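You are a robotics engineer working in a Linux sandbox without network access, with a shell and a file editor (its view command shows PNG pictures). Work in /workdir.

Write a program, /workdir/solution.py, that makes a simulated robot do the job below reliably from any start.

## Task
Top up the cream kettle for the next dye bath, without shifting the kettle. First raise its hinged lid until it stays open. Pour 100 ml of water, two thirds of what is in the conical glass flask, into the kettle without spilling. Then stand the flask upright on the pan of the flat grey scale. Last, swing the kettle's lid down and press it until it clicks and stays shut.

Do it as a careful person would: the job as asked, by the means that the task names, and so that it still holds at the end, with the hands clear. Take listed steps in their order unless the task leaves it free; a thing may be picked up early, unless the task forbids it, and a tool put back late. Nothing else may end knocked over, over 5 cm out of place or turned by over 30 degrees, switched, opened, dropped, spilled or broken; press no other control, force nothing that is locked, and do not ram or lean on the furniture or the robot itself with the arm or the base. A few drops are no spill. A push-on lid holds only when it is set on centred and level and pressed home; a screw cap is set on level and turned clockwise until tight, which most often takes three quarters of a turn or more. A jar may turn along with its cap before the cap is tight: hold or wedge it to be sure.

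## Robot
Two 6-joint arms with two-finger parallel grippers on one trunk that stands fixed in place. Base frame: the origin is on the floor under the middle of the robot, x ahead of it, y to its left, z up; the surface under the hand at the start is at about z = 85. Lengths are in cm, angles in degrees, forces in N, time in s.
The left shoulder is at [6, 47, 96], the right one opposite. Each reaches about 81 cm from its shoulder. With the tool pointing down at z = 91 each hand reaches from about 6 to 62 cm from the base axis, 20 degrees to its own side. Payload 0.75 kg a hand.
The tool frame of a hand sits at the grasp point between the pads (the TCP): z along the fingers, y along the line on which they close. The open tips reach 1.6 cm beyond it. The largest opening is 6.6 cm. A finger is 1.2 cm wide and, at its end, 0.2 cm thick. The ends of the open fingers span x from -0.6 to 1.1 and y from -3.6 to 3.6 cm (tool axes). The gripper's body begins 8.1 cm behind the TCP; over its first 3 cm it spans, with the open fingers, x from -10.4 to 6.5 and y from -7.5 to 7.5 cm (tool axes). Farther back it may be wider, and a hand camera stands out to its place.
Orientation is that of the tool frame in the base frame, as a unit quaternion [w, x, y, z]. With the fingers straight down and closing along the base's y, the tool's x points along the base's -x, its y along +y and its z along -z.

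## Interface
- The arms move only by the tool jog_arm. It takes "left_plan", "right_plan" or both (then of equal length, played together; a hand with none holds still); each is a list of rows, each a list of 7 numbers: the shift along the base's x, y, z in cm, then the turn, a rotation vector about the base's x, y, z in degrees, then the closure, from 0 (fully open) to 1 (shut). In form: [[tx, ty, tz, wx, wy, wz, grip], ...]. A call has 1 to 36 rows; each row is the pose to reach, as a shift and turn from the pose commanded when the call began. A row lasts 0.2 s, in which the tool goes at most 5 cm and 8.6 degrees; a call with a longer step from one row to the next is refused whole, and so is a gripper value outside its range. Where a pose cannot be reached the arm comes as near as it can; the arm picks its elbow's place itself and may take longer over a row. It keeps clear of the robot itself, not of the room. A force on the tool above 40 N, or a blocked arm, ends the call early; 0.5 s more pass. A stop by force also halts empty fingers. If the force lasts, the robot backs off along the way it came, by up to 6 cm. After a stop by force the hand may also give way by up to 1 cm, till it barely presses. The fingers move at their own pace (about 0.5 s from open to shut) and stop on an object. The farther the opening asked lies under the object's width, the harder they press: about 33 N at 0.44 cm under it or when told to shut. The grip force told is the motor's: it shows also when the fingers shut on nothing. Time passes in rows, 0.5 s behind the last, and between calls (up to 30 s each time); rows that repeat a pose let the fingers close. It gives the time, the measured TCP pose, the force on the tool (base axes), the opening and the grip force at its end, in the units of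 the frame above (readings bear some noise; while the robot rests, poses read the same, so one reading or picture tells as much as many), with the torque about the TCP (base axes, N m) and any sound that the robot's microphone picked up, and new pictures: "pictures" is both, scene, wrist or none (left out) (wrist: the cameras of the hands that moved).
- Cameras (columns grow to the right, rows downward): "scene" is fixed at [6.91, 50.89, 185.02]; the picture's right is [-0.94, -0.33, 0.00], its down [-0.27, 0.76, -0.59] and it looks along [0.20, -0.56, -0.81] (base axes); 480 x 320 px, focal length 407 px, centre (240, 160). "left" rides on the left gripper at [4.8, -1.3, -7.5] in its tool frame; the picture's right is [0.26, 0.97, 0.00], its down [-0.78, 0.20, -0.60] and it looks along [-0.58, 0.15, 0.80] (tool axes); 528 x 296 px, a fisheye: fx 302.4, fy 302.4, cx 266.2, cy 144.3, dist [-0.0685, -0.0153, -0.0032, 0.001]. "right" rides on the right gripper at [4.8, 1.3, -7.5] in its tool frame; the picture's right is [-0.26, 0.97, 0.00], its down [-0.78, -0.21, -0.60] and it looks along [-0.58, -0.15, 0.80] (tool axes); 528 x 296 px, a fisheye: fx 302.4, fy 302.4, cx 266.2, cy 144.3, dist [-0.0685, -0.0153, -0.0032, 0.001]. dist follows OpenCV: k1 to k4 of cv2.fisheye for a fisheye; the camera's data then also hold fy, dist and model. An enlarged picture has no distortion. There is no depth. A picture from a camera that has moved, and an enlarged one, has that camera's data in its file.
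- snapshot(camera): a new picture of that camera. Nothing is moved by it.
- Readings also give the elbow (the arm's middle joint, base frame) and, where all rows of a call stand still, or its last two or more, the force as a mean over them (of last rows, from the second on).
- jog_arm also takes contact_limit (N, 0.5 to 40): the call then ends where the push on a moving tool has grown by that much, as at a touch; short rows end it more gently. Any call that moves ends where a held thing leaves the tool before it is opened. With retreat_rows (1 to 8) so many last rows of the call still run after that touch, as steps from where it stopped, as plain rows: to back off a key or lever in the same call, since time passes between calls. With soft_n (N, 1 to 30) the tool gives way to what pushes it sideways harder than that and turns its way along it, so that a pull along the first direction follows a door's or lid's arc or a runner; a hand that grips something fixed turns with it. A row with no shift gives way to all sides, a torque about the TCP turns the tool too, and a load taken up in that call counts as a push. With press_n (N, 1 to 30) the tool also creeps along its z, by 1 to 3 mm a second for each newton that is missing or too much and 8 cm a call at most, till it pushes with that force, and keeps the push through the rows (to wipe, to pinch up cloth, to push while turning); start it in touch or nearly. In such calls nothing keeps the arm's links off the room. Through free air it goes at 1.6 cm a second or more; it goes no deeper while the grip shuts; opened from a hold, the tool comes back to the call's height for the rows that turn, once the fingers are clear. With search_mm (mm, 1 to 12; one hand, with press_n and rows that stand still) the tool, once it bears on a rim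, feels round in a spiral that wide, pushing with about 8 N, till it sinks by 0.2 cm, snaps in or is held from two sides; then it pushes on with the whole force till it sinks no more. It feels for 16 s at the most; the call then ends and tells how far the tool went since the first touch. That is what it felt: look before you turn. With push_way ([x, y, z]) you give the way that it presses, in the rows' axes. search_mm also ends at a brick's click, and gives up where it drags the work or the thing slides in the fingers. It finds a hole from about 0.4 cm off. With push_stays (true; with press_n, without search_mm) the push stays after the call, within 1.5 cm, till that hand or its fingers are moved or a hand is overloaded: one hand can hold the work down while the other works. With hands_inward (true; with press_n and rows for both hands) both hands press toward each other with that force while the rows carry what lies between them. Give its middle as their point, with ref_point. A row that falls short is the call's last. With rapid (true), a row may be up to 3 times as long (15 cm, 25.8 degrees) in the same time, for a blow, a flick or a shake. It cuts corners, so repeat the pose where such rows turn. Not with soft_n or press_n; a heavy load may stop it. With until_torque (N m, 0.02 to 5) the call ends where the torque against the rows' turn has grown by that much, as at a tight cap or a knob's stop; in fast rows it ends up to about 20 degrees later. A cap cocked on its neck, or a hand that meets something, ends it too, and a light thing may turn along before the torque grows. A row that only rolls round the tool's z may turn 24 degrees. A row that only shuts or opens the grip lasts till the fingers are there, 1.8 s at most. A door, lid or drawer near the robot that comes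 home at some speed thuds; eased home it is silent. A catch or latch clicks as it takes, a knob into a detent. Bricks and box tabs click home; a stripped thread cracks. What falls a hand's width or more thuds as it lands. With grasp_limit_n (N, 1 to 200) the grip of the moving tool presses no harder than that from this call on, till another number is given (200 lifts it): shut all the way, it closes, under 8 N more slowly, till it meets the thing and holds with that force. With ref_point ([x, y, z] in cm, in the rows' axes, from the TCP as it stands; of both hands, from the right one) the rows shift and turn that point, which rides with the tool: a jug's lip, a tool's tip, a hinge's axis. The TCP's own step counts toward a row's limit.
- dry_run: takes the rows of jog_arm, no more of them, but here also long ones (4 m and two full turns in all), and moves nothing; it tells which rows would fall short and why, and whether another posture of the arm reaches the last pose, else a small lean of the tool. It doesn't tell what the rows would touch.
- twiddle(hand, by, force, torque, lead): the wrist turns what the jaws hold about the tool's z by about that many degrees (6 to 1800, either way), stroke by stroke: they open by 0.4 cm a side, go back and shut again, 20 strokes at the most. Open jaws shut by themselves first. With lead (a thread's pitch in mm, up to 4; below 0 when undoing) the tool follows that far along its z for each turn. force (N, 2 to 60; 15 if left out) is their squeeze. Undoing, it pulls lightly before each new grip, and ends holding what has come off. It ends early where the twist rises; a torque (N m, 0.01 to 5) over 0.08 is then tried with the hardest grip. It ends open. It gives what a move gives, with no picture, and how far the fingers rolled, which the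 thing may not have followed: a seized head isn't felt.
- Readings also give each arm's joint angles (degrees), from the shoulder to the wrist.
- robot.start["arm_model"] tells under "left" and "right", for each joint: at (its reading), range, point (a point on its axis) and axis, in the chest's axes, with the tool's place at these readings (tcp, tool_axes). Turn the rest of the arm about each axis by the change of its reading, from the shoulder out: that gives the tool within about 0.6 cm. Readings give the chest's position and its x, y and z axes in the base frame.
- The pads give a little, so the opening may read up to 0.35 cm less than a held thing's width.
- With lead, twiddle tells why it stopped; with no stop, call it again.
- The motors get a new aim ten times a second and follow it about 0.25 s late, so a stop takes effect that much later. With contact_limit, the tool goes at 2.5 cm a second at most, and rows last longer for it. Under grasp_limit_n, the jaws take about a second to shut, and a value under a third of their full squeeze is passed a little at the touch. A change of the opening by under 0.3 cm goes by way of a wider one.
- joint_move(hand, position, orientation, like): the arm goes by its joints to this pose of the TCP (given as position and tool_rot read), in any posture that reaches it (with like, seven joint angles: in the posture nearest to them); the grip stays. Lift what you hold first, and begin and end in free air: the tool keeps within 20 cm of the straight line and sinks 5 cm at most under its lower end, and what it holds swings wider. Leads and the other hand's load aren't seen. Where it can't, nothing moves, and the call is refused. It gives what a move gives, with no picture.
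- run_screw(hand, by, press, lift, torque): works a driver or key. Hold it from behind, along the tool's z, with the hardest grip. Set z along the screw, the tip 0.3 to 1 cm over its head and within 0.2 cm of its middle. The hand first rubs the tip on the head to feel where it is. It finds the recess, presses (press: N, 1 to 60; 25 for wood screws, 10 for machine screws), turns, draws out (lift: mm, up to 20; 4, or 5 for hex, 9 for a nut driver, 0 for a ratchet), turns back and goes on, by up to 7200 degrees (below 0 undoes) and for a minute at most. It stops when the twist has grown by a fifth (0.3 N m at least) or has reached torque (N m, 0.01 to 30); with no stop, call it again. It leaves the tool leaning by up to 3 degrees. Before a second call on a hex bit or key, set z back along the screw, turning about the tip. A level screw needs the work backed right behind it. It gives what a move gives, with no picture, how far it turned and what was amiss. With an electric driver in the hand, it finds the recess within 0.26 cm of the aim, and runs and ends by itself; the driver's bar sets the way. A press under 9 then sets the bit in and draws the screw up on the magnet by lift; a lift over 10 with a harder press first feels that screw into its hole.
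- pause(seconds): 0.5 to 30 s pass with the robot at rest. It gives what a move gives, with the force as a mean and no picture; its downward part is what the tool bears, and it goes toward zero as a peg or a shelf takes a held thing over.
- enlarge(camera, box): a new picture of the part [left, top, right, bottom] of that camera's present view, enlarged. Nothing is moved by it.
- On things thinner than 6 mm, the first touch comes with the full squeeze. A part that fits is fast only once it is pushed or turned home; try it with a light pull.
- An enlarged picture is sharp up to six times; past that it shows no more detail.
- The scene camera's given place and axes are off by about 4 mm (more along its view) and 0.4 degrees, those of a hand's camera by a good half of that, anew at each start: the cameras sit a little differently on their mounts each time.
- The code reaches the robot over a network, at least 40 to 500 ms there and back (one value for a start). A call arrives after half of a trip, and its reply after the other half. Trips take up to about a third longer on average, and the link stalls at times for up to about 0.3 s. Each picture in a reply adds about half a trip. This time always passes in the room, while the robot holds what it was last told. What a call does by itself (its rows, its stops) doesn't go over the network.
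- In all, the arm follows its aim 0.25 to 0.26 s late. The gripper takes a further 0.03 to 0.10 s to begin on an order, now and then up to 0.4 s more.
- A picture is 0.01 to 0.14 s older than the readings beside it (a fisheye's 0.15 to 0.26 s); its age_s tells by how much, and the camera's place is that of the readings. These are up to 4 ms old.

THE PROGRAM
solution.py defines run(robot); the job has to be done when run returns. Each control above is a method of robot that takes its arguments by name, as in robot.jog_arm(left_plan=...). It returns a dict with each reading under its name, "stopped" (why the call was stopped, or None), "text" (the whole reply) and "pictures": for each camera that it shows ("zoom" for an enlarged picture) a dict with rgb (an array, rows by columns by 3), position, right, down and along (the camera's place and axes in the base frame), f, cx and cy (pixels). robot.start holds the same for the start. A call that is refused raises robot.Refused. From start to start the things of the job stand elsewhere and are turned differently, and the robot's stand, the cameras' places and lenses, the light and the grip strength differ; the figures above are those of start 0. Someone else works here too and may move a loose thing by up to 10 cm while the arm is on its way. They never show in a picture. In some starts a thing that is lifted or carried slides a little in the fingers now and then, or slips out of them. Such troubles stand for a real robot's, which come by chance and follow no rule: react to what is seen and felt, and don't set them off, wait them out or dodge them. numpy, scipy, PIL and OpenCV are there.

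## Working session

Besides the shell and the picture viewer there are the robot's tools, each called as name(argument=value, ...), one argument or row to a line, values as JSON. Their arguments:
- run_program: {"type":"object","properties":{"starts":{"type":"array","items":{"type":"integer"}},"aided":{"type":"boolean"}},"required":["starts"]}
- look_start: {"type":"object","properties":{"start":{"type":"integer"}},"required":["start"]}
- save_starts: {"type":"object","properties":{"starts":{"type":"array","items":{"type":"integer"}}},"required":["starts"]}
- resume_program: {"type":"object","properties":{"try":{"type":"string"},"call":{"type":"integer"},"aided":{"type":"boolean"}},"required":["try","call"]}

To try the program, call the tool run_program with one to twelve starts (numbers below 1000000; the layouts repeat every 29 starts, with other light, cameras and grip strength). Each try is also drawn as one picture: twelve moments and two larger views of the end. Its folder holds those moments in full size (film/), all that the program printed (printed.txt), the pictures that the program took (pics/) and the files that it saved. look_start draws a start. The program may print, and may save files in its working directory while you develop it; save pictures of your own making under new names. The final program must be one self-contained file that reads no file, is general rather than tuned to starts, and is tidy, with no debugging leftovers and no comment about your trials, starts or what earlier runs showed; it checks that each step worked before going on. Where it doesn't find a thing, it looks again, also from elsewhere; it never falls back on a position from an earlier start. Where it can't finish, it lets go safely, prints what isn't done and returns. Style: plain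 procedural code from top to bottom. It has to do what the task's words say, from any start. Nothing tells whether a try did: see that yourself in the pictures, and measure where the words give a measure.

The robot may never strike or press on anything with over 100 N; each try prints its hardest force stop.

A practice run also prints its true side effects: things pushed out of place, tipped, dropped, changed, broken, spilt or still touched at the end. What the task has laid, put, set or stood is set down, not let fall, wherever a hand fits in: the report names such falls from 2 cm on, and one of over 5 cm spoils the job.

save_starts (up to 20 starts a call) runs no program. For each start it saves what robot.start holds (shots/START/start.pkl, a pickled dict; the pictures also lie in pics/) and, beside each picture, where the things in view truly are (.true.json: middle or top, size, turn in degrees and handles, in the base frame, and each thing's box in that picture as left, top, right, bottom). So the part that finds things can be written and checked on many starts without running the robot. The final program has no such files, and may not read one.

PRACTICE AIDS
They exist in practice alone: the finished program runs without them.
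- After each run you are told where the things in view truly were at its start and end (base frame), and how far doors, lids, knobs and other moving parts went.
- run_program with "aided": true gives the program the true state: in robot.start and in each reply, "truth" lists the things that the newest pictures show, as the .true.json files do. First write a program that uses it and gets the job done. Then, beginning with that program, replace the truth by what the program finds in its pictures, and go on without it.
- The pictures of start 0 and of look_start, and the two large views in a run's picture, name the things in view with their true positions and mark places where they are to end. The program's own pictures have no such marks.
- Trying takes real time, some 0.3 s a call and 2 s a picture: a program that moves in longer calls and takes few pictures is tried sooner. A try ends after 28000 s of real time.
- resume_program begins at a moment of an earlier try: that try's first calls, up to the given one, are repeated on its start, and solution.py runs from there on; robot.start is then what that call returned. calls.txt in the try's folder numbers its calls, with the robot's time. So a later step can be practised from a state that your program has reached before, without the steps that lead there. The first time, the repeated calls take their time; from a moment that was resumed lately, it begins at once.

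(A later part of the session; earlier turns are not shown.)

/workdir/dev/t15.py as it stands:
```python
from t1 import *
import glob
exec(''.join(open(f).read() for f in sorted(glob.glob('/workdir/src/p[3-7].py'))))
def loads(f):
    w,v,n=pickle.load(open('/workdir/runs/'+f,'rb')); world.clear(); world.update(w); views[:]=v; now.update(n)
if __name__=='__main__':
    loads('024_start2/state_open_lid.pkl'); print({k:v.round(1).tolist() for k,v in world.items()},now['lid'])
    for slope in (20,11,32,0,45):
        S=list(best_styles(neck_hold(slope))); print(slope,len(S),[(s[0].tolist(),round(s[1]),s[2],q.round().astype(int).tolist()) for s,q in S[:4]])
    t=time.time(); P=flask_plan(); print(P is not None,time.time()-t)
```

```bash
cd /workdir; cat src/p5.py src/p6.py src/p7.py
```

```text
# --------------------------------------------------------------------------------- the flask

def neck_hold(slope):
    """The tool's pose in the flask's frame: on the neck, sloping down, with the camera on top."""
    turn = axes(heading(0, -slope), heading(-90))
    return pose(NECK * UP - turn @ [.25, 0, -.3], turn)


def raised(flask, by):
    return pose(by * UP) @ flask


def on_pan(azimuth):
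    return pose(apply(standing(world['scale']), PAN), [0, 0, azimuth])


def pouring(style, tilt):
    """The flask's pose as it tips to one side, its lip coming in over the kettle's mouth."""
    lip, azimuth, side, away = style
    early = max(0, 1 - tilt / 70) * np.array(away)
    return (pose(apply(standing(world['kettle']), lip), [0, 0, azimuth])
            @ pose((early + [0, .8, 0]) * [1, side, 1], [side * tilt, 0, 0]) @ pose([0, side * 1.8, -14.5]))


def room(path, hold):
    """The least gap along a path with the flask in the hand."""
    gap = 2.5
    for q in path or []:
        gap = min(gap, clearance('right', q, 3.4, hold=hold))
        if gap < 1.2:
            break
    return gap if path and gap >= 1.2 else 0


def carry_path(q, goal, hold):
    """Joint angles that take the upright flask to a pose, swinging round the shoulder, or None."""
    start = forward('right', q)[0]
    for rise in (0, 6, 12):
        for end in inverse('right', goal @ hold):
            if end[4] * q[4] < 0 or not comfortable(end):
                continue
            twist = rotvec(goal @ hold @ inv(start))
            tools = []
            for s in np.linspace(0, 1, int(abs(end - q).max() / 3.5) + 4)[1:]:
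                wrist = forward('right', q + (end - q) * s)[2] + rise * np.sin(np.pi * s) * UP
                tools.append(pose(wrist, rot(twist * s) @ start[:3, :3]) @ pose([0, 0, HAND]))
            path = trace('right', q, tools, strict=comfortable(q))
            if room(path, hold):
                return path
    return None


def pour_styles(hold, turns, spots):
    """The ways to hold the tipped flask with its lip over these spots: their cost, the style and a posture."""
    found = []
    radial = bearing(world['kettle'] - SHOULDER['right'])
    for turn, side, spot in itertools.product(turns, (1, -1), spots):
        for height in (24, 25, 26.5, 28, 30, 32, 34, 36):
            style = np.array([spot[0] - .5, spot[1], height]), radial + turn, side
            tools = [pouring((*style, 0), tilt) @ hold for tilt in (97, 84, 70)]
            paths = list(filter(None, [trace('right', q, tools) for q in inverse('right', tools[0])]))
            gap = paths and room(paths[0], hold)
            for path in paths if gap else []:
                strain = (max(30 - abs(path[1][4]), 0) + stretch(path)) / 15 + abs(turn) / 100
                found.append((.35 * (height - 24) + .4 * norm(spot) + 2.5 - gap + strain, style, path[-1]))
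            if gap > 2 if paths else True:
                break
    return sorted(found, key=lambda plan: plan[0])[:60]


def best_styles(hold):
    """Yields the styles of pouring, best first. The lip leaves the middle of the kettle's mouth only at need."""
    near = pour_styles(hold, range(-100, 101, 8), [(0, 0), (-1.5, 0), (1.5, 0), (0, 1.5), (0, -1.5)])
    yield from itertools.takewhile(lambda plan: plan[2][2] > STRETCHED - 10, near)
    wide = pour_styles(hold, range(-60, 61, 4), [2.6 * heading(a)[:2] for a in range(0, 360, 30)])
    yield from sorted(near + wide, key=lambda plan: plan[0])


def set_down_path(q, hold):
    """The way from this posture to above the pan, and the flask's pose on the pan, or None."""
    azimuth = bearing((forward('right', q)[0] @ inv(hold))[:, 0]) - q[0]
    azimuth += bearing(world['scale'] - SHOULDER['right'])
    for turn in sorted(range(-60, 61, 10), key=abs):
        goal = on_pan(azimuth + turn)
        path = carry_path(q, raised(goal, 5), hold)
        down = path and trace('right', path[-1], [goal @ hold, drawn_back(goal @ hold)])
        if down and room(down[:1], hold) and clearance('right', down[1], at='flask') > 1:
            return path, goal
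    return None


def approach(postures, hold, style, tipped):
    """How one of these postures leads to a style: the added cost, the whole style, that posture and the way."""
    starts = []
    for away in ((0, 12, 3), (-8, 10, 1), (-15, 4, 1), (-4, 7, 8), (0, 0, 13), (-16, 0, 5)):
        path = trace('right', tipped, [pouring((*style, away), tilt) @ hold for tilt in range(60, -1, -10)])
        if room(path, hold):
            starts.append((away, path))
    for away, path in sorted(starts, key=lambda start: stretch(start[1])):
        for q in [q for q in postures if (q * path[-1])[3:5].min() > 0][:3]:
            way = carry_path(q, pouring((*style, away), 0), hold)
            if way and abs(way[-1] - path[-1]).max() < 1 and set_down_path(way[-1], hold):
                return stretch(path + way) / 15, (*style, away), q, way
    return None


def pour_plan(postures, hold):
    """The best pouring from one of these postures: its cost, the style, that posture and the way, or None."""
    plans = []
    for cost, style, tipped in best_styles(hold):
        found = any(q[4] * tipped[4] > 0 for q in postures) and approach(postures, hold, style, tipped)
        if found:
            plans.append((cost + found[0], *found[1:]))
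        if any(plan[0] < cost + 1 for plan in plans):
            break
    return min(plans, key=lambda plan: plan[0], default=None)


def grasps(hold):
    """The ways to take the flask with this hold, easiest first: the posture after the lift, and the one before."""
    found = []
    for azimuth in range(-180, 180, 6):
        flask = standing([*world['flask'][:2], azimuth])
        tools = [drawn_back(flask @ hold), flask @ hold, raised(flask, LIFT) @ hold]
        for path in filter(None, [trace('right', q, tools) for q in inverse('right', tools[0])]):
            if min(clearance('right', q, at='flask') for q in path) > 1.2:
                strain = max(6 - min(self_gap('right', q) for q in path), 0) + abs(path[0][4]) / 30
                found.append((strain + max(path[0][2] - 140, 0) / 5, tuple(path[-1]), path[0]))
    return {lifted: q for _, lifted, q in sorted(found)}


def flask_plan():
    """How to take the flask so that it can be tipped and set down, even if it slides a little in the fingers.

    Gives the cost of the pouring, the hold and the posture before it, or None.
    """
    plans = []
    for slope in (20, 11, 32):
        hold = neck_hold(slope)
        before = grasps(hold)
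        postures = [np.array(q) for q in before]
        while plan := postures and pour_plan(postures, hold):
            cost, _, lifted, _ = plan
            slid = [pour_plan([lifted], pose([by, 0, by]) @ hold) for by in (-.5, .5)]
            likely = np.mean([cost] + [other[0] if other else 20 for other in slid])
            plans.append((likely, hold, before[tuple(lifted)]))
            if likely < 2.6:
                return plans[-1]
            postures = [q for q in postures if q[4] * lifted[4] < 0 and likely > cost + 1]
    return min(plans, key=lambda plan: plan[0], default=None)


def flask_pose():
    return tool_pose('right') @ inv(now['hold'])


def flask_tilt():
    return np.degrees(np.arccos(flask_pose()[2, 2]))


def in_fingers():
    return 2.7 < now['right_gripper_width'] < 4.2


def carry(path):
    need(path, 'there is no way on for the flask')
    arrived = drive('right', path)
    need(in_fingers(), 'the flask left the fingers')
    need(arrived, 'the arm with the flask was stopped')


def near_side(pic, seen, profile):
    """The brightness along a profile of the flask, on the side that faces the camera."""
    near = np.array([heading(bearing(inv(seen)[:3, 3]) + a) for a in range(-35, 36)])
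    wall = near * profile[:, :1, None] + profile[:, 1:, None] * UP
    return np.median(sample(pic['layers'][..., 0], project(pic, apply(seen, wall))), axis=1)


def darkness(shade, width):
    """How much darker each place of a brightness profile is than both its sides."""
    padded = np.pad(shade, width, 'edge')
    return np.minimum(padded[:-2 * width], padded[2 * width:]) - shade


def check_hold():
    """Sees how far the flask has slid in the fingers, going by the dark band of its lip."""
    pic = photograph('right')
    seen, slides, fits = inv(camera_pose(pic, world)) @ flask_pose(), np.arange(-2.7, 1.7, .05), []
    for x, y in itertools.product((0, -.35, .35, -.7, .7), (0, -.2, .2)):
        shade = near_side(pic, seen @ pose([x, y, 0]), FLASK_BRIM + slides[:, None] * [0, 1])
        guess = seen @ pose([x, y, slides[darkness(shade, 5).argmax()]])
        found = fit(pic, guess, held_edges, NECK, [.2, .2, .2, 1, 1, .01], (5, 3, 2.5))
        fits.append((found['quality'], difference(seen, found['seen'], NECK) * [1, 0, 1, 0, 1, 0]))
    # The lip's inner edges also fit a flask that is farther off, so such a fit has to be clearly better.
    quality, step = max(fits, key=lambda f: f[0] * (1 - .2 * max(f[1][0], 0) - .05 * abs(f[1][0])))
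    if quality > GOOD['flask']:
        now['hold'] = inv(nudge(step, NECK)) @ now['hold']


def grasp_neck(hold):
    """Goes in to the flask's neck by sight, grasps it and lifts. Tells whether the flask came along."""
    azimuth = bearing(tool_pose('right')[:, 2])
    for back in (3., 0.):
        if has_moved('flask', 'right') is not False:
            return False
        flask = standing([*world['flask'][:2], azimuth])
        if not move('right', drawn_back(flask @ hold, back)):
            return False
    settle('right', flask @ hold, .2)
    grip('right', 0, grasp_limit_n=200)
    now.update({'hold': hold, 'flask home': flask})
    for height, step in ((1.5, .5), (LIFT, 2.)):
        if in_fingers():
            move('right', raised(flask, height) @ hold, step)
    return in_fingers()


def take_flask():
    """Takes the flask by the neck and lifts it."""
    if not calibrated('right'):
        calibrate('right', 'flask', 3)
    if not any(view['camera'] == 'right' and view['place'].startswith('scale') for view in views):
        calibrate('right', 'scale', 2)
    for _ in range(6):
        plan = flask_plan()
        need(plan, 'there is no way to take the flask and tip it over the kettle')
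        now['pour cost'], hold, q = plan
        grip('right', OPENING)
        if travel('right', q, 3.):
            if grasp_neck(hold):
                forget('flask')
                return
            now['hold'] = None
            grip('right', OPENING)
            move('right', forward('right', q)[0])
        if has_moved('flask', 'right') is None:
            park('right')
            find('flask')
    need(False, 'the flask could not be taken')


def tip(style, last, step):
    first = flask_tilt()
    tilts = np.linspace(first, last, int(abs(last - first) / step) + 2)[1:]
    carry(trace('right', joints('right'), [pouring(style, tilt) @ now['hold'] for tilt in tilts], strict=False))


def pour(tilt):
    """Tips the flask over the kettle as far as this, and rights it. Gives the tilt that it reached."""
    for _ in range(5):
        check_hold()
        has_moved('kettle')
        plan = pour_plan([joints('right')], now['hold'])
        if not plan or plan[0] > now['pour cost'] + 3:  # this hold no longer suits
            put_flask_back()
            take_flask()
            continue
        _, style, _, path = plan
        now['style'] = style
        carry(path)
        if has_moved('kettle'):
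            continue
        check_hold()
        tip(style, 62, 4)
        if not has_moved('kettle'):
            break
        tip(style, 0, 4)
    else:
        need(False, 'the flask could not be brought over the kettle')
    need(not now['clicked'], 'the lid has fallen shut')
    check_hold()
    tip(style, 72, 2)
    tip(style, tilt - 1.5, .7)
    for _ in range(3):
        if tilt - flask_tilt() > .2:
            roll = np.array([0, 0, 0, 0, 0, style[2] * (tilt - flask_tilt())])
            carry([joints('right') + roll * share for share in (.3, .7, 1)])
    call('pause', seconds=3.)
    reached = flask_tilt()
    tip(style, 65, 4)
    tip(style, 0, 4)
    return reached


def over_pan():
    """Takes the flask to above the pan. Gives the pose in which it is to stand there."""
    for _ in range(4):
        check_hold()
        has_moved('scale')
        way = set_down_path(joints('right'), now['hold'])
        need(way, 'there is no way to the scale')
        carry(way[0])
        if not has_moved('scale'):
            return way[1]
    need(False, 'the scale keeps moving')


def fit_flask(pic, flask, ml):
    """Fits the upright flask, with so much water, near this pose."""
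    def shape(eye):
        return level_edges(eye, ml)

    seen = slide(pic, [inv(camera_pose(pic, world)) @ flask], shape, 30)
    return fit(pic, seen, shape, MIDDLE['flask'], [.5, .5, .5, 1.5, 1.5, .01])


def fit_ring(pic, place, shape):
    """Fits a level ring near this place. Gives its middle, taken to be at that height, and the fit's quality."""
    camera = camera_pose(pic, world)
    found = fit(pic, slide(pic, [inv(camera) @ pose(place)], shape, 40), shape, 0, [.5] * 3 + [.01] * 3)
    sight = camera[:3, :3] @ found['seen'][:3, 3]
    return camera[:3, 3] + sight * (place[2] - camera[2, 3]) / sight[2], found['quality']


def gauge():
    """The ml in the held flask and how much farther it leans in the fingers than is reckoned, or None.

    The level shows as a band between the water's surface and the foot, the lean as the line from the
    middle of that surface to the lip.
    """
    flask, amounts = flask_pose(), np.arange(10, 200.)
    pic = photograph('scene', apply(flask, 7 * UP), 9.5)
    camera = camera_pose(pic, world)
    lip, clear = fit_ring(prepare('scene', pic), apply(flask, LIP * UP), lip_edges)
    ml = max((50, 75, 110, 150), key=lambda ml: fit_flask(pic, flask, ml)['quality'])
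    for _ in range(3):
        radius, level = water_profile(ml)[1]
        middle, quality = fit_ring(pic, apply(flask, level * UP), lambda eye: curve(rings([(radius, 0)]), .15, True))
        axis, depths = unit(lip - middle), np.arange(-.8, level + 1.2, .02)
        rise = radius * axis @ heading(bearing(camera[:3, 3] - middle))
        seen = inv(camera) @ pose(middle, np.degrees(np.cross(UP, axis)))
        shade = near_side(pic, seen, np.c_[radius + .275 * (depths - rise), rise - depths])
        top = depths[((np.roll(shade, -5) - np.roll(shade, 5)) * (abs(depths) < .3)).argmax()]
        foot = depths[(darkness(shade, 9) * (depths > top + .4) * (depths < level + 1)).argmax()]
        ml = np.interp(foot - top - rise + FLASK_FOOT, [water_profile(a)[1, 1] for a in amounts], amounts)
    return (ml, np.degrees(axis @ flask[:3, 0])) if min(clear, quality) > GOOD['flask'] else None


def in_sight(flask, q):
    """Whether the kettle and the arms leave the scene camera a clear view of the held flask's foot and lip."""
    eye, foot = camera_pose(now['scene picture'], world)[:3, 3], flask[:3, 3]
    points = [foot + 4.2 * heading(bearing(eye - foot) + a) + z * UP for a in range(-40, 41, 20) for z in (0, 2)]
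    points = np.array(points + [foot + UP, foot + 16 * UP])
    rays = np.linspace(points, eye, 100).reshape(-1, 3)
    balls = np.vstack([arm_balls('right', q, 3.4), arm_balls('left', joints('left'), OPENING)])
    return (kettle_gap(apply(inv(standing(world['kettle'])), rays), now['lid']).min() > 0
            and (norm(rays[:, None] - balls[:, :3], axis=2) > balls[:, 3]).all())


def show_flask(goal):
    """Yields ways to places over the plain pan where the scene camera sees the held flask, each with its pose."""
    for shift in ((0, 0, 5), (0, -4, 5), (0, -2, 11), (5, -3, 6), (-5, -3, 6), (-10, -3, 6), (-15, 0, 8)):
        for turn in sorted(range(-60, 61, 4), key=abs):
            flask = pose(shift) @ goal @ pose(turn=turn * UP)
            seen = any(in_sight(flask, q) for q in inverse('right', flask @ now['hold']))
            path = seen and carry_path(joints('right'), flask, now['hold'])
            if path and path[-1][3] * joints('right')[3] > 0:
                yield path, flask
                break


def steady_gauge():
    """Gauges the resting flask till three readings agree. Gives their ml and lean, or None."""
    readings = []
    for seconds in (2., .7, .6, .7, .6):
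        call('pause', seconds=seconds)
        readings += filter(None, [gauge()])
        if len(readings) >= 3:
            ml, lean = np.median(readings, axis=0)
            if sum(abs(other - ml) < 3 for other, _ in readings) >= 3:
                return ml, lean
    return None


def water_left(most):
    """Holds the flask upright in the scene camera's view and gauges its water. Gives the ml, or None."""
    for path, flask in itertools.islice(show_flask(over_pan()), 4):
        carry(path)
        for allowed in (1.5, 2.5, 5):
            settle('right', flask @ now['hold'], .2)
            ml, lean = steady_gauge() or (0, 0)
            if not 20 < ml < most + 5 * abs(lean):
                break
            now['hold'] = about(LIP * UP, [0, -lean, 0]) @ now['hold']
            if abs(lean) < allowed:
                return ml
    return None


def stand_flask(goal):
    """Lowers the flask till it bears on what is under this pose, lets go and draws back."""
    check_hold()
    move('right', raised(goal, 1.2) @ now['hold'])
    settle('right', raised(goal, 1.2) @ now['hold'], .2)
    for depth in (.5, .9, 1.3, 1.7):
        move('right', raised(goal, -depth) @ now['hold'], step=.3, free=False)
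        if flask_pose()[2, 3] > goal[2, 3] - depth + .25:
            break
    grip('right', OPENING)
    now['hold'] = None
    move('right', drawn_back(tool_pose('right')))
    world['flask'] = np.r_[goal[:2, 3], 0]


def put_flask_back():
    carry(carry_path(joints('right'), raised(now['flask home'], LIFT), now['hold']))
    stand_flask(now['flask home'])


def pour_and_measure():
    """Tips the flask a little short, sees how much is left, and tips farther for the rest."""
    wanted, most = FULL_ML - POUR_ML, FULL_ML
    for _ in range(4):
        reached = pour(now['tilt'])
        now['ml'] = min(now['ml'], wanted + 4)
        left = water_left(most + 3)
        if left is None:
            print('The water in the flask cannot be seen: the amount goes by the tilt alone.')
            return
        now.update(ml=left, tilt=reached + min((left - wanted) / ML_PER_DEGREE, 3))
        most = left
        if left < wanted + 5:
            return
    need(left < wanted + 10, f'only {FULL_ML - left:.0f} ml have run out')


def with_flask(step):
    """Does a step with the flask in the hand. A flask that slips out is looked for and taken anew."""
    for _ in range(3):
        if now['hold'] is None:
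            take_flask()
        try:
            return step()
        except RuntimeError:
            if now['hold'] is None or in_fingers():
                raise
        print('The flask has slipped out of the fingers.')
        now['hold'] = None
        grip('right', OPENING)
        park('right')
        find('flask')
    need(False, 'the flask keeps slipping out')


def top_up():
    with_flask(pour_and_measure)


def weigh():
    """Stands the flask on the pan and sees that it stays there."""
    goal = with_flask(over_pan)
    stand_flask(goal)
    pics = [photograph('right')]
    park('right')
    pics.append(photograph('scene', goal[:3, 3], RADIUS['scale']))
    if all(fit_flask(pic, goal, now['ml'])['quality'] < GOOD['flask'] for pic in pics):
        find('flask')
        need(norm(world['flask'][:2] - goal[:2, 3]) < 5, 'the flask does not stand on the pan')


# ----------------------------------------------------------------------------------- the job

def begin(robot):
    for store in (now, world, views):
        store.clear()
    now.update(robot.start, robot=robot, lid=0., ml=FULL_ML, tilt=FIRST_TILT, hold=None, clicked=False)
    world.update(scene=np.zeros(6), left=np.zeros(12), right=np.zeros(12))
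    for hand in SIDE:
        now.update({hand + ' grip': 0., hand + ' aim': read_joints(hand), hand + ' lead': np.zeros((3, 6))})
        now[hand + ' picture'] = prepare(hand, robot.start['pictures'][hand])


def find_things():
    for thing in ('kettle', 'flask', 'scale'):
        find(thing)


def let_go_safely():
    """Stands a held flask back on the bench, lets go of the lid and takes the hands clear."""
    for hand in SIDE:
        try:
            if hand == 'right' and now['hold'] is not None and in_fingers():
                if flask_tilt() > 15:
                    tip(now['style'], 0, 4)
                put_flask_back()
            elif now[hand + ' grip'] > .5:
                grip(hand, KNOB_OPENING)
                move(hand, drawn_back(tool_pose(hand)))
            park(hand)
        except (RuntimeError, now['robot'].Refused) as trouble:
            print(f'The {hand} hand is not clear: {trouble}.')


def run(robot):
    begin(robot)
    steps = [('finding the things', find_things), ('raising the lid', open_lid), ('pouring 100 ml', top_up),
             ('standing the flask on the scale', weigh), ('shutting the lid', shut_lid)]
    for k, (_, step) in enumerate(steps):
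        try:
            step()
        except (RuntimeError, robot.Refused) as trouble:
            print(f'Stopped: {trouble}. Not done: ' + ', '.join(name for name, _ in steps[k:]) + '.')
            return let_go_safely()
    poured = FULL_ML - now['ml']
    print('Done:' if poured < POUR_ML + 10 else 'Too much has run out:',
          f'about {poured:.0f} ml poured, the flask on the scale, the lid shut.')
```

```bash
cd /workdir; cat dev/x8.py; cat dev/b.sh; cat dev/hook.py 2>/dev/null; ls runs/040_start120; cat runs/040_start120/log.txt | cut -c1-220 | tail -60
```

```text
def _show(r): return np.round(np.hstack(r),2).tolist() if isinstance(r,tuple) else np.round(r,2).tolist() if isinstance(r,(float,np.ndarray)) else r
def _wrap(name,after=None,show=False):
    f=globals()[name]
    def g(*a,**k):
        L('>>',name); del _qs[:]; r=f(*a,**k); L('<<',name,str(_show(r))[:60] if show else '',str(_qs) if show and _qs else '',TR())
        if after: after(r)
        return r
    globals()[name]=g
for _f in ('take_knob','swing','let_go_of_knob','over_pan'): _wrap(_f)
for _f in ('pinch_knob','see_knob','lid_in_scene','water_left','gauge','pour','has_moved','grasp_neck'): _wrap(_f,show=True)
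_wrap('check_hold',lambda r:L('HOLD',difference(inv(neck_hold(np.degrees(np.arcsin(-now['hold'][2,2])))),inv(now['hold']),NECK),'slope',float(np.degrees(np.arcsin(-now['hold'][2,2]))),'pose',apply(flask_pose(),7.25*UP),float(flask_tilt())),True)
for _f in ('open_lid','take_flask','top_up','weigh','shut_lid'): _wrap(_f,lambda r,n=_f:save(n))
_wrap('stand_flask',lambda r:cv2.imwrite('display.png',photograph('scene',apply(standing(world['scale']),np.array([-4,0,2.])),9)['rgb'][...,::-1]))
#!/bin/bash
cd /workdir; cat src/p[0-9].py dev/hook.py "$@" > solution.py; python3 -c "import ast;ast.parse(open('solution.py').read())"


# ======== DEV HOOK
import pickle as _pk, time as _tm
_log=open('log.txt','w'); _n=[0]
def L(*a):
    print(f"[{now.get('t',0):.1f}]",*[np.round(x,2).tolist() if isinstance(x,(np.ndarray,float,list)) else x for x in a],file=_log,flush=True)
def truth_places(things):
    T={t['name']:t for t in things}; o={}
    if 'kettle lid' in T:
        c=np.array(T['kettle lid']['centre']); o['lid']=T['kettle lid']['now']
    if 'kettle' in T: k=T['kettle']; o['kettle']=np.r_[(np.array(k['centre'])-2.8*heading(k['yaw']))[:2],k['yaw']]
    if 'conical flask' in T: o['flask']=np.r_[T['conical flask']['centre'],T['conical flask']['tilt']]
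    if 'yarn scale pan' in T: o['scale']=np.r_[np.array(T['yarn scale pan']['top'][:2])-[1.8,0],0]
    return o
def TR(): return {k:np.round(v,1).tolist() for k,v in truth_places(now.get('truth',[])).items()}
_call=call
def call(name,**a):
    _q0=read_joints(a.get('hand','left'))
    try: r=_call(name,**a)
    except Exception as e: L('REFUSED',name,str(e)[:300]); raise
    extra=[l for l in r['text'].split('\n') if l and not l.startswith(('left_','right_','chest','t:','truth','left joints','right joints'))]
    if name not in('snapshot','enlarge'):
        h=a.get('hand') or ('left' if 'left_plan' in a else 'right')
        L(' call',_n[0]+1,name,h,len(a.get(h+'_plan',[])),'q',read_joints(h).round().astype(int),'F',now[h+'_contact_force'],'w',now[h+'_gripper_width'],now[h+'_grip_force'],r['stopped'] or '',' | '.join(extra)[:300])
    _n[0]+=1
    if name=='joint_move' and not r['stopped']:
        j=a['like']; s=SIDE[h]; print(h,*_q0.round(2),s*j[0],j[1]+11.3,j[3]-11.2,s*j[4],j[5],s*j[6],*read_joints(h).round(2),file=_lag,flush=True)
    return r
_lag=open('lag.txt','w')
_drive=drive
def drive(hand,path,*a,**k):
    q0=read_joints(hand); r=_drive(hand,path,*a,**k)
    L('  drive miss',difference(forward(hand,path[-1])[0],tool_pose(hand),0),'dq',read_joints(hand)-q0,'lag',now[hand+' aim']-read_joints(hand)); return r
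_fit=fit; _k=[0]; _qs=[]
def fit(pic,seen,shape,middle,slack,*a,**k):
    r=_fit(pic,seen,shape,middle,slack,*a,**k)
    if middle in (NECK,KNOB[2]): _qs.append(round(float(r['quality']),2)); return r
    _k[0]+=1
    im=cv2.resize(pic['rgb'],None,fx=2,fy=2,interpolation=cv2.INTER_CUBIC)
    for u,v in in_picture(pic,r['seen'],shape(inv(r['seen'])[:3,3]))[1]*2: cv2.circle(im,(int(u),int(v)),1,(255,0,0),-1)
    cv2.imwrite(f'f{_k[0]:03d}_{pic["camera"]}.jpg',im[...,::-1]); L(' fit',_k[0],pic['camera'],middle,'q',float(r['quality'])); return r
_photograph=photograph
def photograph(camera,*a):
    pic=_photograph(camera,*a)
    _pk.dump(dict(pic={k:v for k,v in pic.items() if k not in('layers','maps')},world=dict(world),now={k:v for k,v in now.items() if k not in('robot','pictures') and 'picture' not in k}),open(f'k{_n[0]:03d}_{camera}.pkl','wb')); return pic
_remember=remember
def remember(pic,thing,found):
    _remember(pic,thing,found); L(' remember',thing,world[thing],pic['camera'],world[pic['camera']],'misfit',[float(round(norm(misfit(v,world)),1)) for v in views],TR().get(thing,''))
def rebegin(robot):
    now.clear(); world.clear(); views.clear()
    now.update(robot.start, robot=robot, lid=0., ml=FULL_ML, hold=None, clicked=False)
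    world.update(scene=np.zeros(6), left=np.zeros(12), right=np.zeros(12))
def restore(robot,f):
    w,v,n=_pk.load(open('/workdir/runs/'+f,'rb')); world.update(w); views.extend(v); now.update(n); now.update(robot=robot)
def save(tag):
    _pk.dump((dict(world),list(views),{k:v for k,v in now.items() if k not in('robot','pictures','truth')}),open(f'state_{tag}.pkl','wb')); L('SAVED',tag,'after call',_n[0])
calls.txt
f001_scene.jpg
f002_scene.jpg
f003_scene.jpg
f004_scene.jpg
f005_left.jpg
f006_scene.jpg
f007_left.jpg
f008_scene.jpg
f009_left.jpg
f010_scene.jpg
f011_left.jpg
f012_left.jpg
f013_scene.jpg
f014_scene.jpg
f015_right.jpg
f016_scene.jpg
f017_right.jpg
f018_scene.jpg
f019_scene.jpg
f020_scene.jpg
f021_right.jpg
film
film.png
k001_scene.pkl
k002_scene.pkl
k003_scene.pkl
k004_scene.pkl
k005_scene.pkl
k006_scene.pkl
k010_scene.pkl
k011_left.pkl
k015_scene.pkl
k016_left.pkl
k020_scene.pkl
k021_left.pkl
k026_scene.pkl
k027_left.pkl
k034_left.pkl
k035_left.pkl
k037_left.pkl
k041_left.pkl
k043_left.pkl
k046_left.pkl
k050_left.pkl
k053_left.pkl
k057_left.pkl
k062_scene.pkl
k066_scene.pkl
k067_right.pkl
k071_scene.pkl
k072_right.pkl
k077_scene.pkl
k078_scene.pkl
k079_scene.pkl
k080_scene.pkl
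k081_right.pkl
lag.txt
log.txt
pics
printed.txt
solution.py
state_open_lid.pkl
[48.0]  call 49 pause right 0 q [0, -8, 80, 0, 109, 0] F [1.3, -0.3, 1.0] w 6.6 0.1  
[48.0] >> see_knob
[48.0] << see_knob [71.67, -0.05, -0.28, 0.13] [0.17, 0.35, 0.23, 0.23] {'lid': 73.2, 'kettle': [30.3, 2.6, -1.0], 'flask': [40.2, -38.2, 92.2, 0.0], 'scale': [44.0, -20.0, 0.0]}
[48.0] >> swing
[49.7]  call 51 jog_arm left 4 q [-37, 44, 76, -118, 92, -133] F [5.6, -4.0, 6.4] w 2.17 8.5  
[49.7]   drive miss [0.0, -0.03, 0.05, -0.38, 0.01, -0.19] dq [-0.3, 1.1, 1.1, -5.5, -0.1, -6.1] lag [-0.08, -0.63, 0.29, -0.21, -0.15, -0.16]
[49.7] << swing   {'lid': 81.8, 'kettle': [30.3, 2.6, -1.0], 'flask': [40.2, -38.2, 92.2, 0.0], 'scale': [44.0, -20.0, 0.0]}
[50.7]  call 52 pause right 0 q [0, -8, 80, 0, 109, 0] F [1.3, -0.6, 0.4] w 6.6 0.0  
[50.7] >> see_knob
[50.7] << see_knob [80.82, 0.03, -0.32, 0.13] [0.16, 0.18, 0.27, 0.39] {'lid': 82.0, 'kettle': [30.3, 2.6, -1.0], 'flask': [40.2, -38.2, 92.2, 0.0], 'scale': [44.0, -20.0, 0.0]}
[50.7] >> let_go_of_knob
[52.2]  call 54 jog_arm left 3 q [-38, 44, 76, -118, 92, -133] F [3.4, -1.8, 2.4] w 4.56 0.0  
[53.4]  call 55 jog_arm left 3 q [-31, 46, 80, -114, 99, -131] F [2.7, -2.9, 5.2] w 4.56 0.1  
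[53.4]   drive miss [0.03, -0.19, 0.02, 0.11, 0.12, 0.48] dq [6.3, 1.6, 3.7, 3.7, 7.0, 2.6] lag [0.34, -0.59, 0.26, 0.02, 0.62, -0.35]
[54.9]  call 56 pause right 0 q [0, -8, 80, 0, 109, 0] F [1.1, 0.1, 0.0] w 6.6 0.1  
[54.9] >> see_knob
[54.9] << see_knob [81.69, 0.22, 0.03, -0.14] [0.0, 0.29, 0.31, 0.56, 0.56] {'lid': 82.0, 'kettle': [30.3, 2.6, -1.0], 'flask': [40.2, -38.2, 92.2, 0.0], 'scale': [44.0, -20.0, 0.0]}
[54.9] << let_go_of_knob   {'lid': 82.0, 'kettle': [30.3, 2.6, -1.0], 'flask': [40.2, -38.2, 92.2, 0.0], 'scale': [44.0, -20.0, 0.0]}
[56.3]  call 58 joint_move left 0 q [-20, 30, 76, -90, 93, -98] F [-0.2, 1.6, -6.5] w 4.56 0.1  
[57.6]  call 59 joint_move left 0 q [-9, 16, 71, -65, 87, -65] F [1.2, 0.0, -7.3] w 4.56 0.1  
[59.0]  call 60 joint_move left 0 q [-5, 0, 73, -31, 86, -33] F [14.5, -1.6, 11.4] w 4.56 0.2  
[60.4]  call 61 joint_move left 0 q [-1, -15, 75, 3, 84, 0] F [10.0, -1.8, 13.4] w 4.56 0.0  
[60.4] >> has_moved
[60.4]  fit 13 scene 14.0 q 0.64
[60.4]  remember kettle [30.07, 2.69, -1.04] scene [0.13, 0.05, 0.48, 0.54, -0.27, -0.08] misfit [1.9, 1.0, 2.1, 2.6, 1.2, 1.5, 2.6, 0.9, 4.4] [30.3, 2.6, -1.0]
[60.4] << has_moved False  {'lid': 82.0, 'kettle': [30.3, 2.6, -1.0], 'flask': [40.2, -38.2, 92.2, 0.0], 'scale': [44.0, -20.0, 0.0]}
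[60.4] << open_lid   {'lid': 82.0, 'kettle': [30.3, 2.6, -1.0], 'flask': [40.2, -38.2, 92.2, 0.0], 'scale': [44.0, -20.0, 0.0]}
[60.4] SAVED open_lid after call 62
[60.4] >> top_up
[60.4] >> take_flask
[62.1]  call 63 joint_move right 0 q [-20, -7, 92, 25, 110, 6] F [1.3, 0.8, 4.4] w 6.6 0.1  
[63.4]  call 64 joint_move right 0 q [-40, -7, 105, 50, 111, 11] F [1.5, 0.7, 5.3] w 6.6 0.1  
[64.4]  call 65 pause right 0 q [-40, -7, 105, 51, 111, 11] F [2.3, 0.7, 4.7] w 6.6 0.0  
[64.4] >> has_moved
[64.4]  fit 14 scene 6.0 q 0.56
[64.4] << has_moved False  {'lid': 82.0, 'kettle': [30.3, 2.6, -1.0], 'flask': [40.2, -38.2, 92.2, 0.0], 'scale': [44.0, -20.0, 0.0]}
[64.4]  fit 15 right 6.0 q 0.52
[64.4]  remember flask [40.17, -38.51, -1.0] right [-0.01, -0.03, -0.01, -0.02, -0.0, -0.01, -2.03, 0.18, 0.24, 2.34, -0.38, -2.56] misfit [1.9, 0.9, 2.2, 2.6, 1.2, 1.6, 2.6, 0.8, 4.4, 0.6] [40.2, -38.2, 92.2, 0.0]
[66.2]  call 68 joint_move right 0 q [-41, -26, 119, 58, 97, 38] F [7.7, -5.3, 5.6] w 6.6 0.0  
[67.4]  call 69 joint_move right 0 q [-42, -47, 132, 64, 83, 65] F [4.8, -3.8, 5.9] w 6.6 0.1  
[68.4]  call 70 pause right 0 q [-42, -47, 132, 64, 83, 65] F [4.3, -4.4, 7.2] w 6.6 0.1  
[68.4] >> has_moved
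[68.4]  fit 16 scene 6.0 q 0.55
[68.4] << has_moved False  {'lid': 82.0, 'kettle': [30.3, 2.6, -1.0], 'flask': [40.2, -38.2, 92.2, 0.0], 'scale': [44.0, -20.0, 0.0]}
[68.4]  fit 17 right 6.0 q 0.55
[68.4]  remember flask [40.67, -38.29, -2.09] right [-0.07, -0.14, -0.12, 0.0, -0.03, 0.0, -1.18, -0.17, 0.38, 3.08, -1.34, -1.61] misfit [1.9, 0.9, 2.4, 2.4, 1.3, 1.6, 2.7, 0.7, 4.3, 0.6, 1.9] [40.2, -38.2, 92.2, 0.0]
[70.3]  call 73 joint_move right 0 q [-20, -47, 130, 44, 71, 83] F [-10.9, 0.2, -9.1] w 6.6 0.0  
[71.5]  call 74 joint_move right 0 q [4, -46, 128, 23, 58, 102] F [-4.8, -3.8, -7.9] w 6.6 0.1  
[72.7]  call 75 joint_move right 0 q [27, -46, 126, 3, 45, 120] F [-4.0, -4.5, -7.8] w 6.6 0.1  
[73.8]  call 76 pause right 0 q [27, -46, 126, 3, 45, 120] F [-4.6, -4.3, -7.3] w 6.6 0.1  
[73.8] >> has_moved
[73.8]  fit 18 scene 6.0 q 0.0
[73.8]  fit 19 scene 6.0 q 0.2
[73.8]  fit 20 scene 6.0 q 0.37
[73.8]  remember flask [65.69, 21.91, -0.4] scene [0.75, 0.16, 0.43, 0.52, -0.28, 0.12] misfit [2.2, 1.1, 1.9, 2.4, 1.3, 1.6, 2.7, 0.7, 4.5, 0.6, 1.9, 2.5] [40.2, -38.2, 92.2, 0.0]
[73.8] << has_moved True  {'lid': 82.0, 'kettle': [30.3, 2.6, -1.0], 'flask': [40.2, -38.2, 92.2, 0.0], 'scale': [44.0, -20.0, 0.0]}
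[73.8]  fit 21 right 6.0 q 0.0
[75.6]  call 82 joint_move left 0 q [-2, -15, 75, 2, 84, 0] F [-8.2, 1.1, -14.0] w 4.56 0.0  
[77.2]  call 83 joint_move right 0 q [14, -30, 100, 0, 66, 60] F [-6.3, -0.2, -11.6] w 6.6 0.0  
[78.7]  call 84 joint_move right 0 q [1, -15, 74, -3, 87, 2] F [-7.7, 0.3, -13.8] w 6.6 0.0  
```

```bash
cd /workdir; python3 dev/mont.py 2 700 runs/040_start120/f018_scene.jpg runs/040_start120/f019_scene.jpg runs/040_start120/f020_scene.jpg runs/040_start120/f021_right.jpg; cat dev/mont.py; ls dev
```

```text
import sys,glob,pickle,numpy as np
from PIL import Image,ImageDraw
def mont(fs,cols=3,w=640,out='/workdir/pics/a.png'):
    ims=[]
    for f in fs:
        if isinstance(f,str):
            im=Image.fromarray(pickle.load(open(f,'rb'))['pic']['rgb']) if f.endswith('pkl') else Image.open(f).convert('RGB'); lab='/'.join(f.split('/')[-3:])[-40:]
        else: im=Image.fromarray(f[0]); lab=f[1]
        im=im.resize((w,int(w*im.size[1]/im.size[0])),Image.LANCZOS); ImageDraw.Draw(im).text((3,3),lab,fill=(255,255,0)); ims.append(im)
    h=max(i.size[1] for i in ims); M=Image.new('RGB',(w*cols,h*((len(ims)+cols-1)//cols)))
    for i,im in enumerate(ims): M.paste(im,((i%cols)*w,(i//cols)*h))
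    M.save(out)
if __name__=='__main__':
    mont(sys.argv[3:],int(sys.argv[1]),int(sys.argv[2]))
K.pkl
b.sh
boxes.py
disp.py
e1.py
e2.py
e3.py
e4.py
e5.py
ed.py
ffit.py
hook.py
kcal.py
kfit.py
kshape.py
lib.py
mont.py
pick.py
plan.py
rep.sh
sum.sh
t1.py
t10.py
t11.py
t12.py
t13.py
t14.py
t15.py
t15o.py
t16.py
t17.py
t18.py
t19.py
t2.py
t20.py
t21.py
t22.py
t23.py
t24.py
t25.py
t26.py
t27.py
t28.py
t29.py
t3.py
t30.py
t31.py
t32.py
t33.py
t33o.py
t34.py
t35.py
t4.py
t40.py
t41.py
t42.py
t43.py
t44.py
t45.py
t46.py
t47.py
t48.py
t49.py
t5.py
t50.py
t6.py
t60.py
t61.py
t62.py
t63.py
t64.py
t65.py
t7.py
t8.py
t9.py
vis.py
x1.py
x10.py
x11.py
x12.py
x13.py
x14.py
x2.py
x3.py
x4.py
x5.py
x6.py
x7.py
x8.py
x9.py
```

View /workdir/pics/a.png

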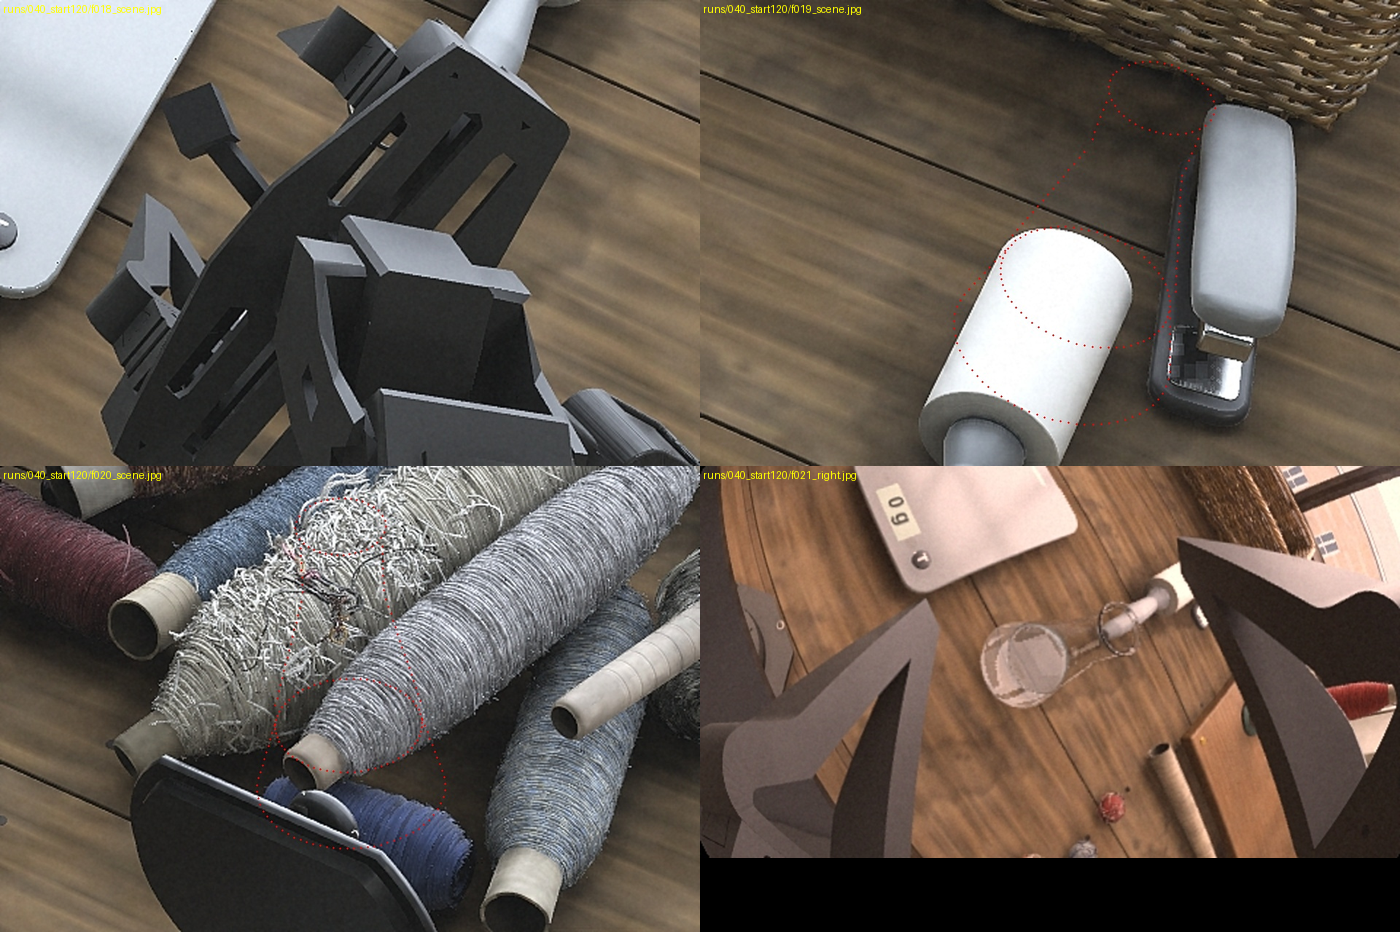

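```bash
cd /workdir; grep -n "" runs/040_start117/log.txt | cut -c1-260 | awk -F: '$1>0' | tail -75; cat runs/040_start117/printed.txt; cat dev/t33.py | head -30
```

```text
376:[193.0]  fit 104 scene 6.0 q 0.31
377:[193.0]  fit 105 scene 0 q 0.58
378:[193.0]  fit 106 scene 0 q 0.56
379:[193.0]  fit 107 scene 0 q 0.56
380:[193.0] << gauge [53.8, -3.15]  {'lid': 81.8, 'kettle': [34.9, 8.7, -7.0], 'flask': [45.3, -20.6, 99.9, 2.0], 'scale': [44.0, -20.0, 0.0]}
381:[194.4]  call 154 jog_arm right 1 q [27, 13, 100, 59, 27, 106] F [-12.9, -5.4, -4.6] w 2.67 32.4  
382:[194.4]   drive miss [0.03, 0.04, -0.05, -0.16, 0.09, 0.19] dq [0.0, 0.1, -1.6, -10.3, 1.1, 10.4] lag [-0.02, -0.22, -1.12, -0.36, 0.17, 0.07]
383:[197.0]  call 155 pause right 0 q [27, 13, 100, 58, 27, 106] F [-12.1, -5.6, -3.0] w 2.67 32.9  
384:[197.0] >> gauge
385:[197.0]  fit 108 scene 0 q 0.54
386:[197.0]  fit 109 scene 6.0 q 0.56
387:[197.0]  fit 110 scene 6.0 q 0.52
388:[197.0]  fit 111 scene 6.0 q 0.4
389:[197.0]  fit 112 scene 6.0 q 0.29
390:[197.0]  fit 113 scene 0 q 0.59
391:[197.0]  fit 114 scene 0 q 0.58
392:[197.0]  fit 115 scene 0 q 0.58
393:[197.0] << gauge [53.03, 0.29]  {'lid': 81.8, 'kettle': [34.9, 8.7, -7.0], 'flask': [45.1, -21.0, 99.9, 1.0], 'scale': [44.0, -20.0, 0.0]}
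394:[198.9]  call 157 pause right 0 q [27, 13, 100, 58, 27, 106] F [-10.1, -5.4, -3.2] w 2.67 33.2  
395:[198.9] >> gauge
396:[198.9]  fit 116 scene 0 q 0.54
397:[198.9]  fit 117 scene 6.0 q 0.55
398:[198.9]  fit 118 scene 6.0 q 0.53
399:[198.9]  fit 119 scene 6.0 q 0.4
400:[198.9]  fit 120 scene 6.0 q 0.29
401:[198.9]  fit 121 scene 0 q 0.58
402:[198.9]  fit 122 scene 0 q 0.58
403:[198.9]  fit 123 scene 0 q 0.57
404:[198.9] << gauge [53.01, 0.37]  {'lid': 81.8, 'kettle': [34.9, 8.7, -7.0], 'flask': [45.2, -21.0, 100.0, 1.0], 'scale': [44.0, -20.0, 0.0]}
405:[200.7]  call 159 pause right 0 q [27, 13, 99, 58, 27, 106] F [-9.6, -4.3, -3.6] w 2.67 33.2  
406:[200.7] >> gauge
407:[200.7]  fit 124 scene 0 q 0.54
408:[200.7]  fit 125 scene 6.0 q 0.56
409:[200.7]  fit 126 scene 6.0 q 0.51
410:[200.7]  fit 127 scene 6.0 q 0.39
411:[200.7]  fit 128 scene 6.0 q 0.28
412:[200.7]  fit 129 scene 0 q 0.59
413:[200.7]  fit 130 scene 0 q 0.58
414:[200.7]  fit 131 scene 0 q 0.58
415:[200.7] << gauge [51.87, 0.42]  {'lid': 81.8, 'kettle': [34.9, 8.7, -7.0], 'flask': [45.2, -21.0, 100.0, 1.0], 'scale': [44.0, -20.0, 0.0]}
416:[200.7] << water_left 53.01  {'lid': 81.8, 'kettle': [34.9, 8.7, -7.0], 'flask': [45.2, -21.0, 100.0, 1.0], 'scale': [44.0, -20.0, 0.0]}
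417:[200.7] << top_up   {'lid': 81.8, 'kettle': [34.9, 8.7, -7.0], 'flask': [45.2, -21.0, 100.0, 1.0], 'scale': [44.0, -20.0, 0.0]}
418:[200.7] SAVED top_up after call 160
419:[200.7] >> weigh
420:[200.7] >> over_pan
421:[200.7] >> check_hold
422:[200.7] << check_hold None [0.17, 0.2, 0.21, 0.17, 0.17, 0.27, 0.19, 0.17, 0.24, 0.29, 0.23, 0.16, 0.18, 0.2, 0.2] {'lid': 81.8, 'kettle': [34.9, 8.7, -7.0], 'flask': [45.2, -21.0, 100.0, 1.0], 'scale': [44.0, -20.0, 0.0]}
423:[200.7] HOLD [-1.16, -0.0, -0.18, 0.0, 0.0, 0.0] slope 31.26 pose [46.6, -19.15, 99.26] 0.18
424:[200.7] >> has_moved
425:[200.7]  fit 132 scene 1.8 q 0.73
426:[200.7] << has_moved False  {'lid': 81.8, 'kettle': [34.9, 8.7, -7.0], 'flask': [45.2, -21.0, 100.0, 1.0], 'scale': [44.0, -20.0, 0.0]}
427:[203.7]  call 163 jog_arm right 6 q [24, 16, 97, 61, 38, 97] F [-14.8, -5.0, -2.9] w 2.67 32.7  
428:[203.7]   drive miss [-0.03, -0.04, 0.04, -0.16, -0.23, -0.13] dq [-3.4, 2.5, -2.7, 3.1, 10.9, -9.5] lag [-0.28, -0.19, -1.13, 0.46, 0.45, -0.64]
429:[205.1]  call 164 jog_arm right 3 q [24, 16, 96, 61, 38, 97] F [-12.1, -3.9, -3.3] w 6.55 0.1  
430:[206.5]  call 165 joint_move right 0 q [12, 0, 86, 28, 63, 50] F [0.9, 1.7, -8.1] w 6.55 0.1  
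431:[208.0]  call 166 joint_move right 0 q [1, -15, 75, -5, 87, 2] F [2.3, 0.8, -7.8] w 6.55 0.1  
432:[208.0]  fit 133 scene 6.0 q 0.16
433:[208.0]  fit 134 scene 6.0 q 0.23
434:[208.0]  fit 135 scene 6.0 q 0.15
435:[208.0]  fit 136 scene 6.0 q 0.15
436:[210.6]  call 172 joint_move right 0 q [-24, -16, 75, -5, 87, 2] F [-4.1, 3.4, -9.8] w 6.55 0.1  
437:[210.6]  fit 137 scene 6.0 q 0.17
438:[210.6]  fit 138 scene 6.0 q 0.23
439:[210.6]  fit 139 scene 6.0 q 0.15
440:[210.6]  fit 140 scene 6.0 q 0.2
441:[213.4]  call 178 joint_move right 0 q [1, -15, 65, -5, 86, 2] F [-6.5, -0.4, -12.5] w 6.55 0.2  
442:[214.8]  call 180 joint_move right 0 q [26, -15, 66, -5, 87, 2] F [9.2, 2.7, 12.8] w 6.55 0.1  
443:[214.8]  fit 141 right 6.0 q 0.26
444:[216.4]  call 182 joint_move right 0 q [51, -15, 65, -5, 86, 2] F [3.2, 2.4, 2.2] w 6.55 0.0  
445:[216.4]  fit 142 right 6.0 q 0.31
446:[216.4]  remember flask [79.92, 13.92, -51.9] right [0.06, -0.17, -0.1, -0.09, 0.1, 0.01, -1.38, 0.17, -0.26, 5.09, -1.47, -2.07] misfit [1.8, 2.7, 1.5, 1.3, 2.6, 1.5, 5.9, 2.2, 5.3, 0.8, 1.3, 0.8, 0.9, 1.4, 10.0, 5.4, 3.0] [45.3, -21.0, 94.0, 0.0]
447:[216.4] >> take_flask
448:[217.7]  call 184 joint_move left 0 q [0, -15, 75, -3, 83, 1] F [-8.3, 2.3, -13.9] w 4.58 0.1  
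449:[218.9]  call 185 joint_move right 0 q [26, -15, 70, -5, 87, 2] F [0.9, 1.6, 6.6] w 6.55 0.1  
450:[220.2]  call 186 joint_move right 0 q [1, -15, 76, -4, 87, 2] F [1.3, 1.2, 9.1] w 6.55 0.0  
The flask has slipped out of the fingers.
Stopped: there is no way to take the flask and tip it over the kettle. Not done: standing the flask on the scale, shutting the lid.
from t15 import *
R=pickle.load(open('/tmp/R.pkl','rb')); rng=np.random.default_rng(0)
def layout(rng):
    sc=R[rng.integers(29),:2]; 
    k=np.r_[sc+[rng.uniform(-15,1),rng.uniform(20,32)],rng.uniform(-180,180)]
    while True:
        f=np.r_[sc+[rng.uniform(-18,-2),rng.uniform(-27,-15)],0]
        if (abs(f[:2]-sc)>[16,14]).any(): break
    return dict(kettle=k,flask=f,scale=np.r_[sc,0])
def hidden(P,eye,h):
    c=np.r_[P['scale'][:2]+[1.8,0],86.8+h]
    pts=np.array([c+4.2*heading(bearing(eye-c)+a)+.5*UP for a in range(-35,36,5)])
    K=inv(standing(P['kettle'])); p=apply(K,pts); e=apply(K,eye)
    rays=p[:,None]+unit(e-p)[:,None]*np.arange(1,60,.4)[:,None]
    q=rays.reshape(-1,3); g=np.minimum(kettle_gap(q,82),norm(q-[-6.3,0,17.7],axis=1)-2.)
    return (g.reshape(len(p),-1).min(1)<0).mean()
if __name__=='__main__':
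    for s in range(29):
        P=dict(scale=R[s,:2],kettle=R[s,2:5]+np.r_[R[s,:2],0]); v=[hidden(P,R[s,7:],h) for h in (0,2.5,5,10)]
        if max(v)>0: print(s,np.round(v,2))
    V=np.array([[hidden(P,e,h) for h in (0,2.5,5,10)] for _ in range(1500) for P,e in [(layout(rng),R[rng.integers(29),7:])]])
    print((V>.05).mean(0),(V>.4).mean(0))
```

```bash
cd /workdir/dev; python3 disp.py 040; cat disp.py
```

```text
# straightens the scale's display from each try's own widest late picture of the scale
import sys,glob,json,cv2,numpy as np,re,os
from mont import mont
def grid(cam,top):
    u,v=np.meshgrid(np.linspace(5.5,-5.5,330),np.linspace(2.5,-2.5,150))
    P=np.stack([top[0]-1.8-8.65+v,top[1]+u,np.full(u.shape,86.8)],-1)-cam['position']
    c=P@np.array([cam['right'],cam['down'],cam['along']]).T
    return np.array([cam['cx'],cam['cy']])+cam['f']*c[...,:2]/c[...,2:]
def flat(img,uv): return cv2.remap(img,(uv-.5).astype(np.float32),None,cv2.INTER_CUBIC)[...,::-1].copy()
out=[]
runs=sorted([r for a in sys.argv[1:] for r in glob.glob(f'/workdir/runs/{a}_start*')],key=lambda r:(r.split('/')[-1][:3],int(r.split('start')[-1])))
for r in runs:
    s=int(r.split('start')[-1]); T=json.load(open(f'/workdir/shots/{s%29}/pics/000_scene.true.json'))['things']
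    top=np.array([t for t in T if t['name']=='yarn scale pan'][0]['top'])
    pick=None
    for f in sorted(glob.glob(r+'/pics/*_zoom.json'))[::-1]:
        cam=json.load(open(f)); c=(top-cam['position'])@np.array([cam['right'],cam['down'],cam['along']]).T
        if np.linalg.norm(np.array([cam['cx'],cam['cy']])+cam['f']*c[:2]/c[2]-[240,160])<45: pick=f; break
    if pick: out.append((flat(cv2.imread(pick[:-4]+'png'),grid(cam,top)),r.split('/')[-1]+' '+pick[-13:-10]))
mont(out,4,330)
```

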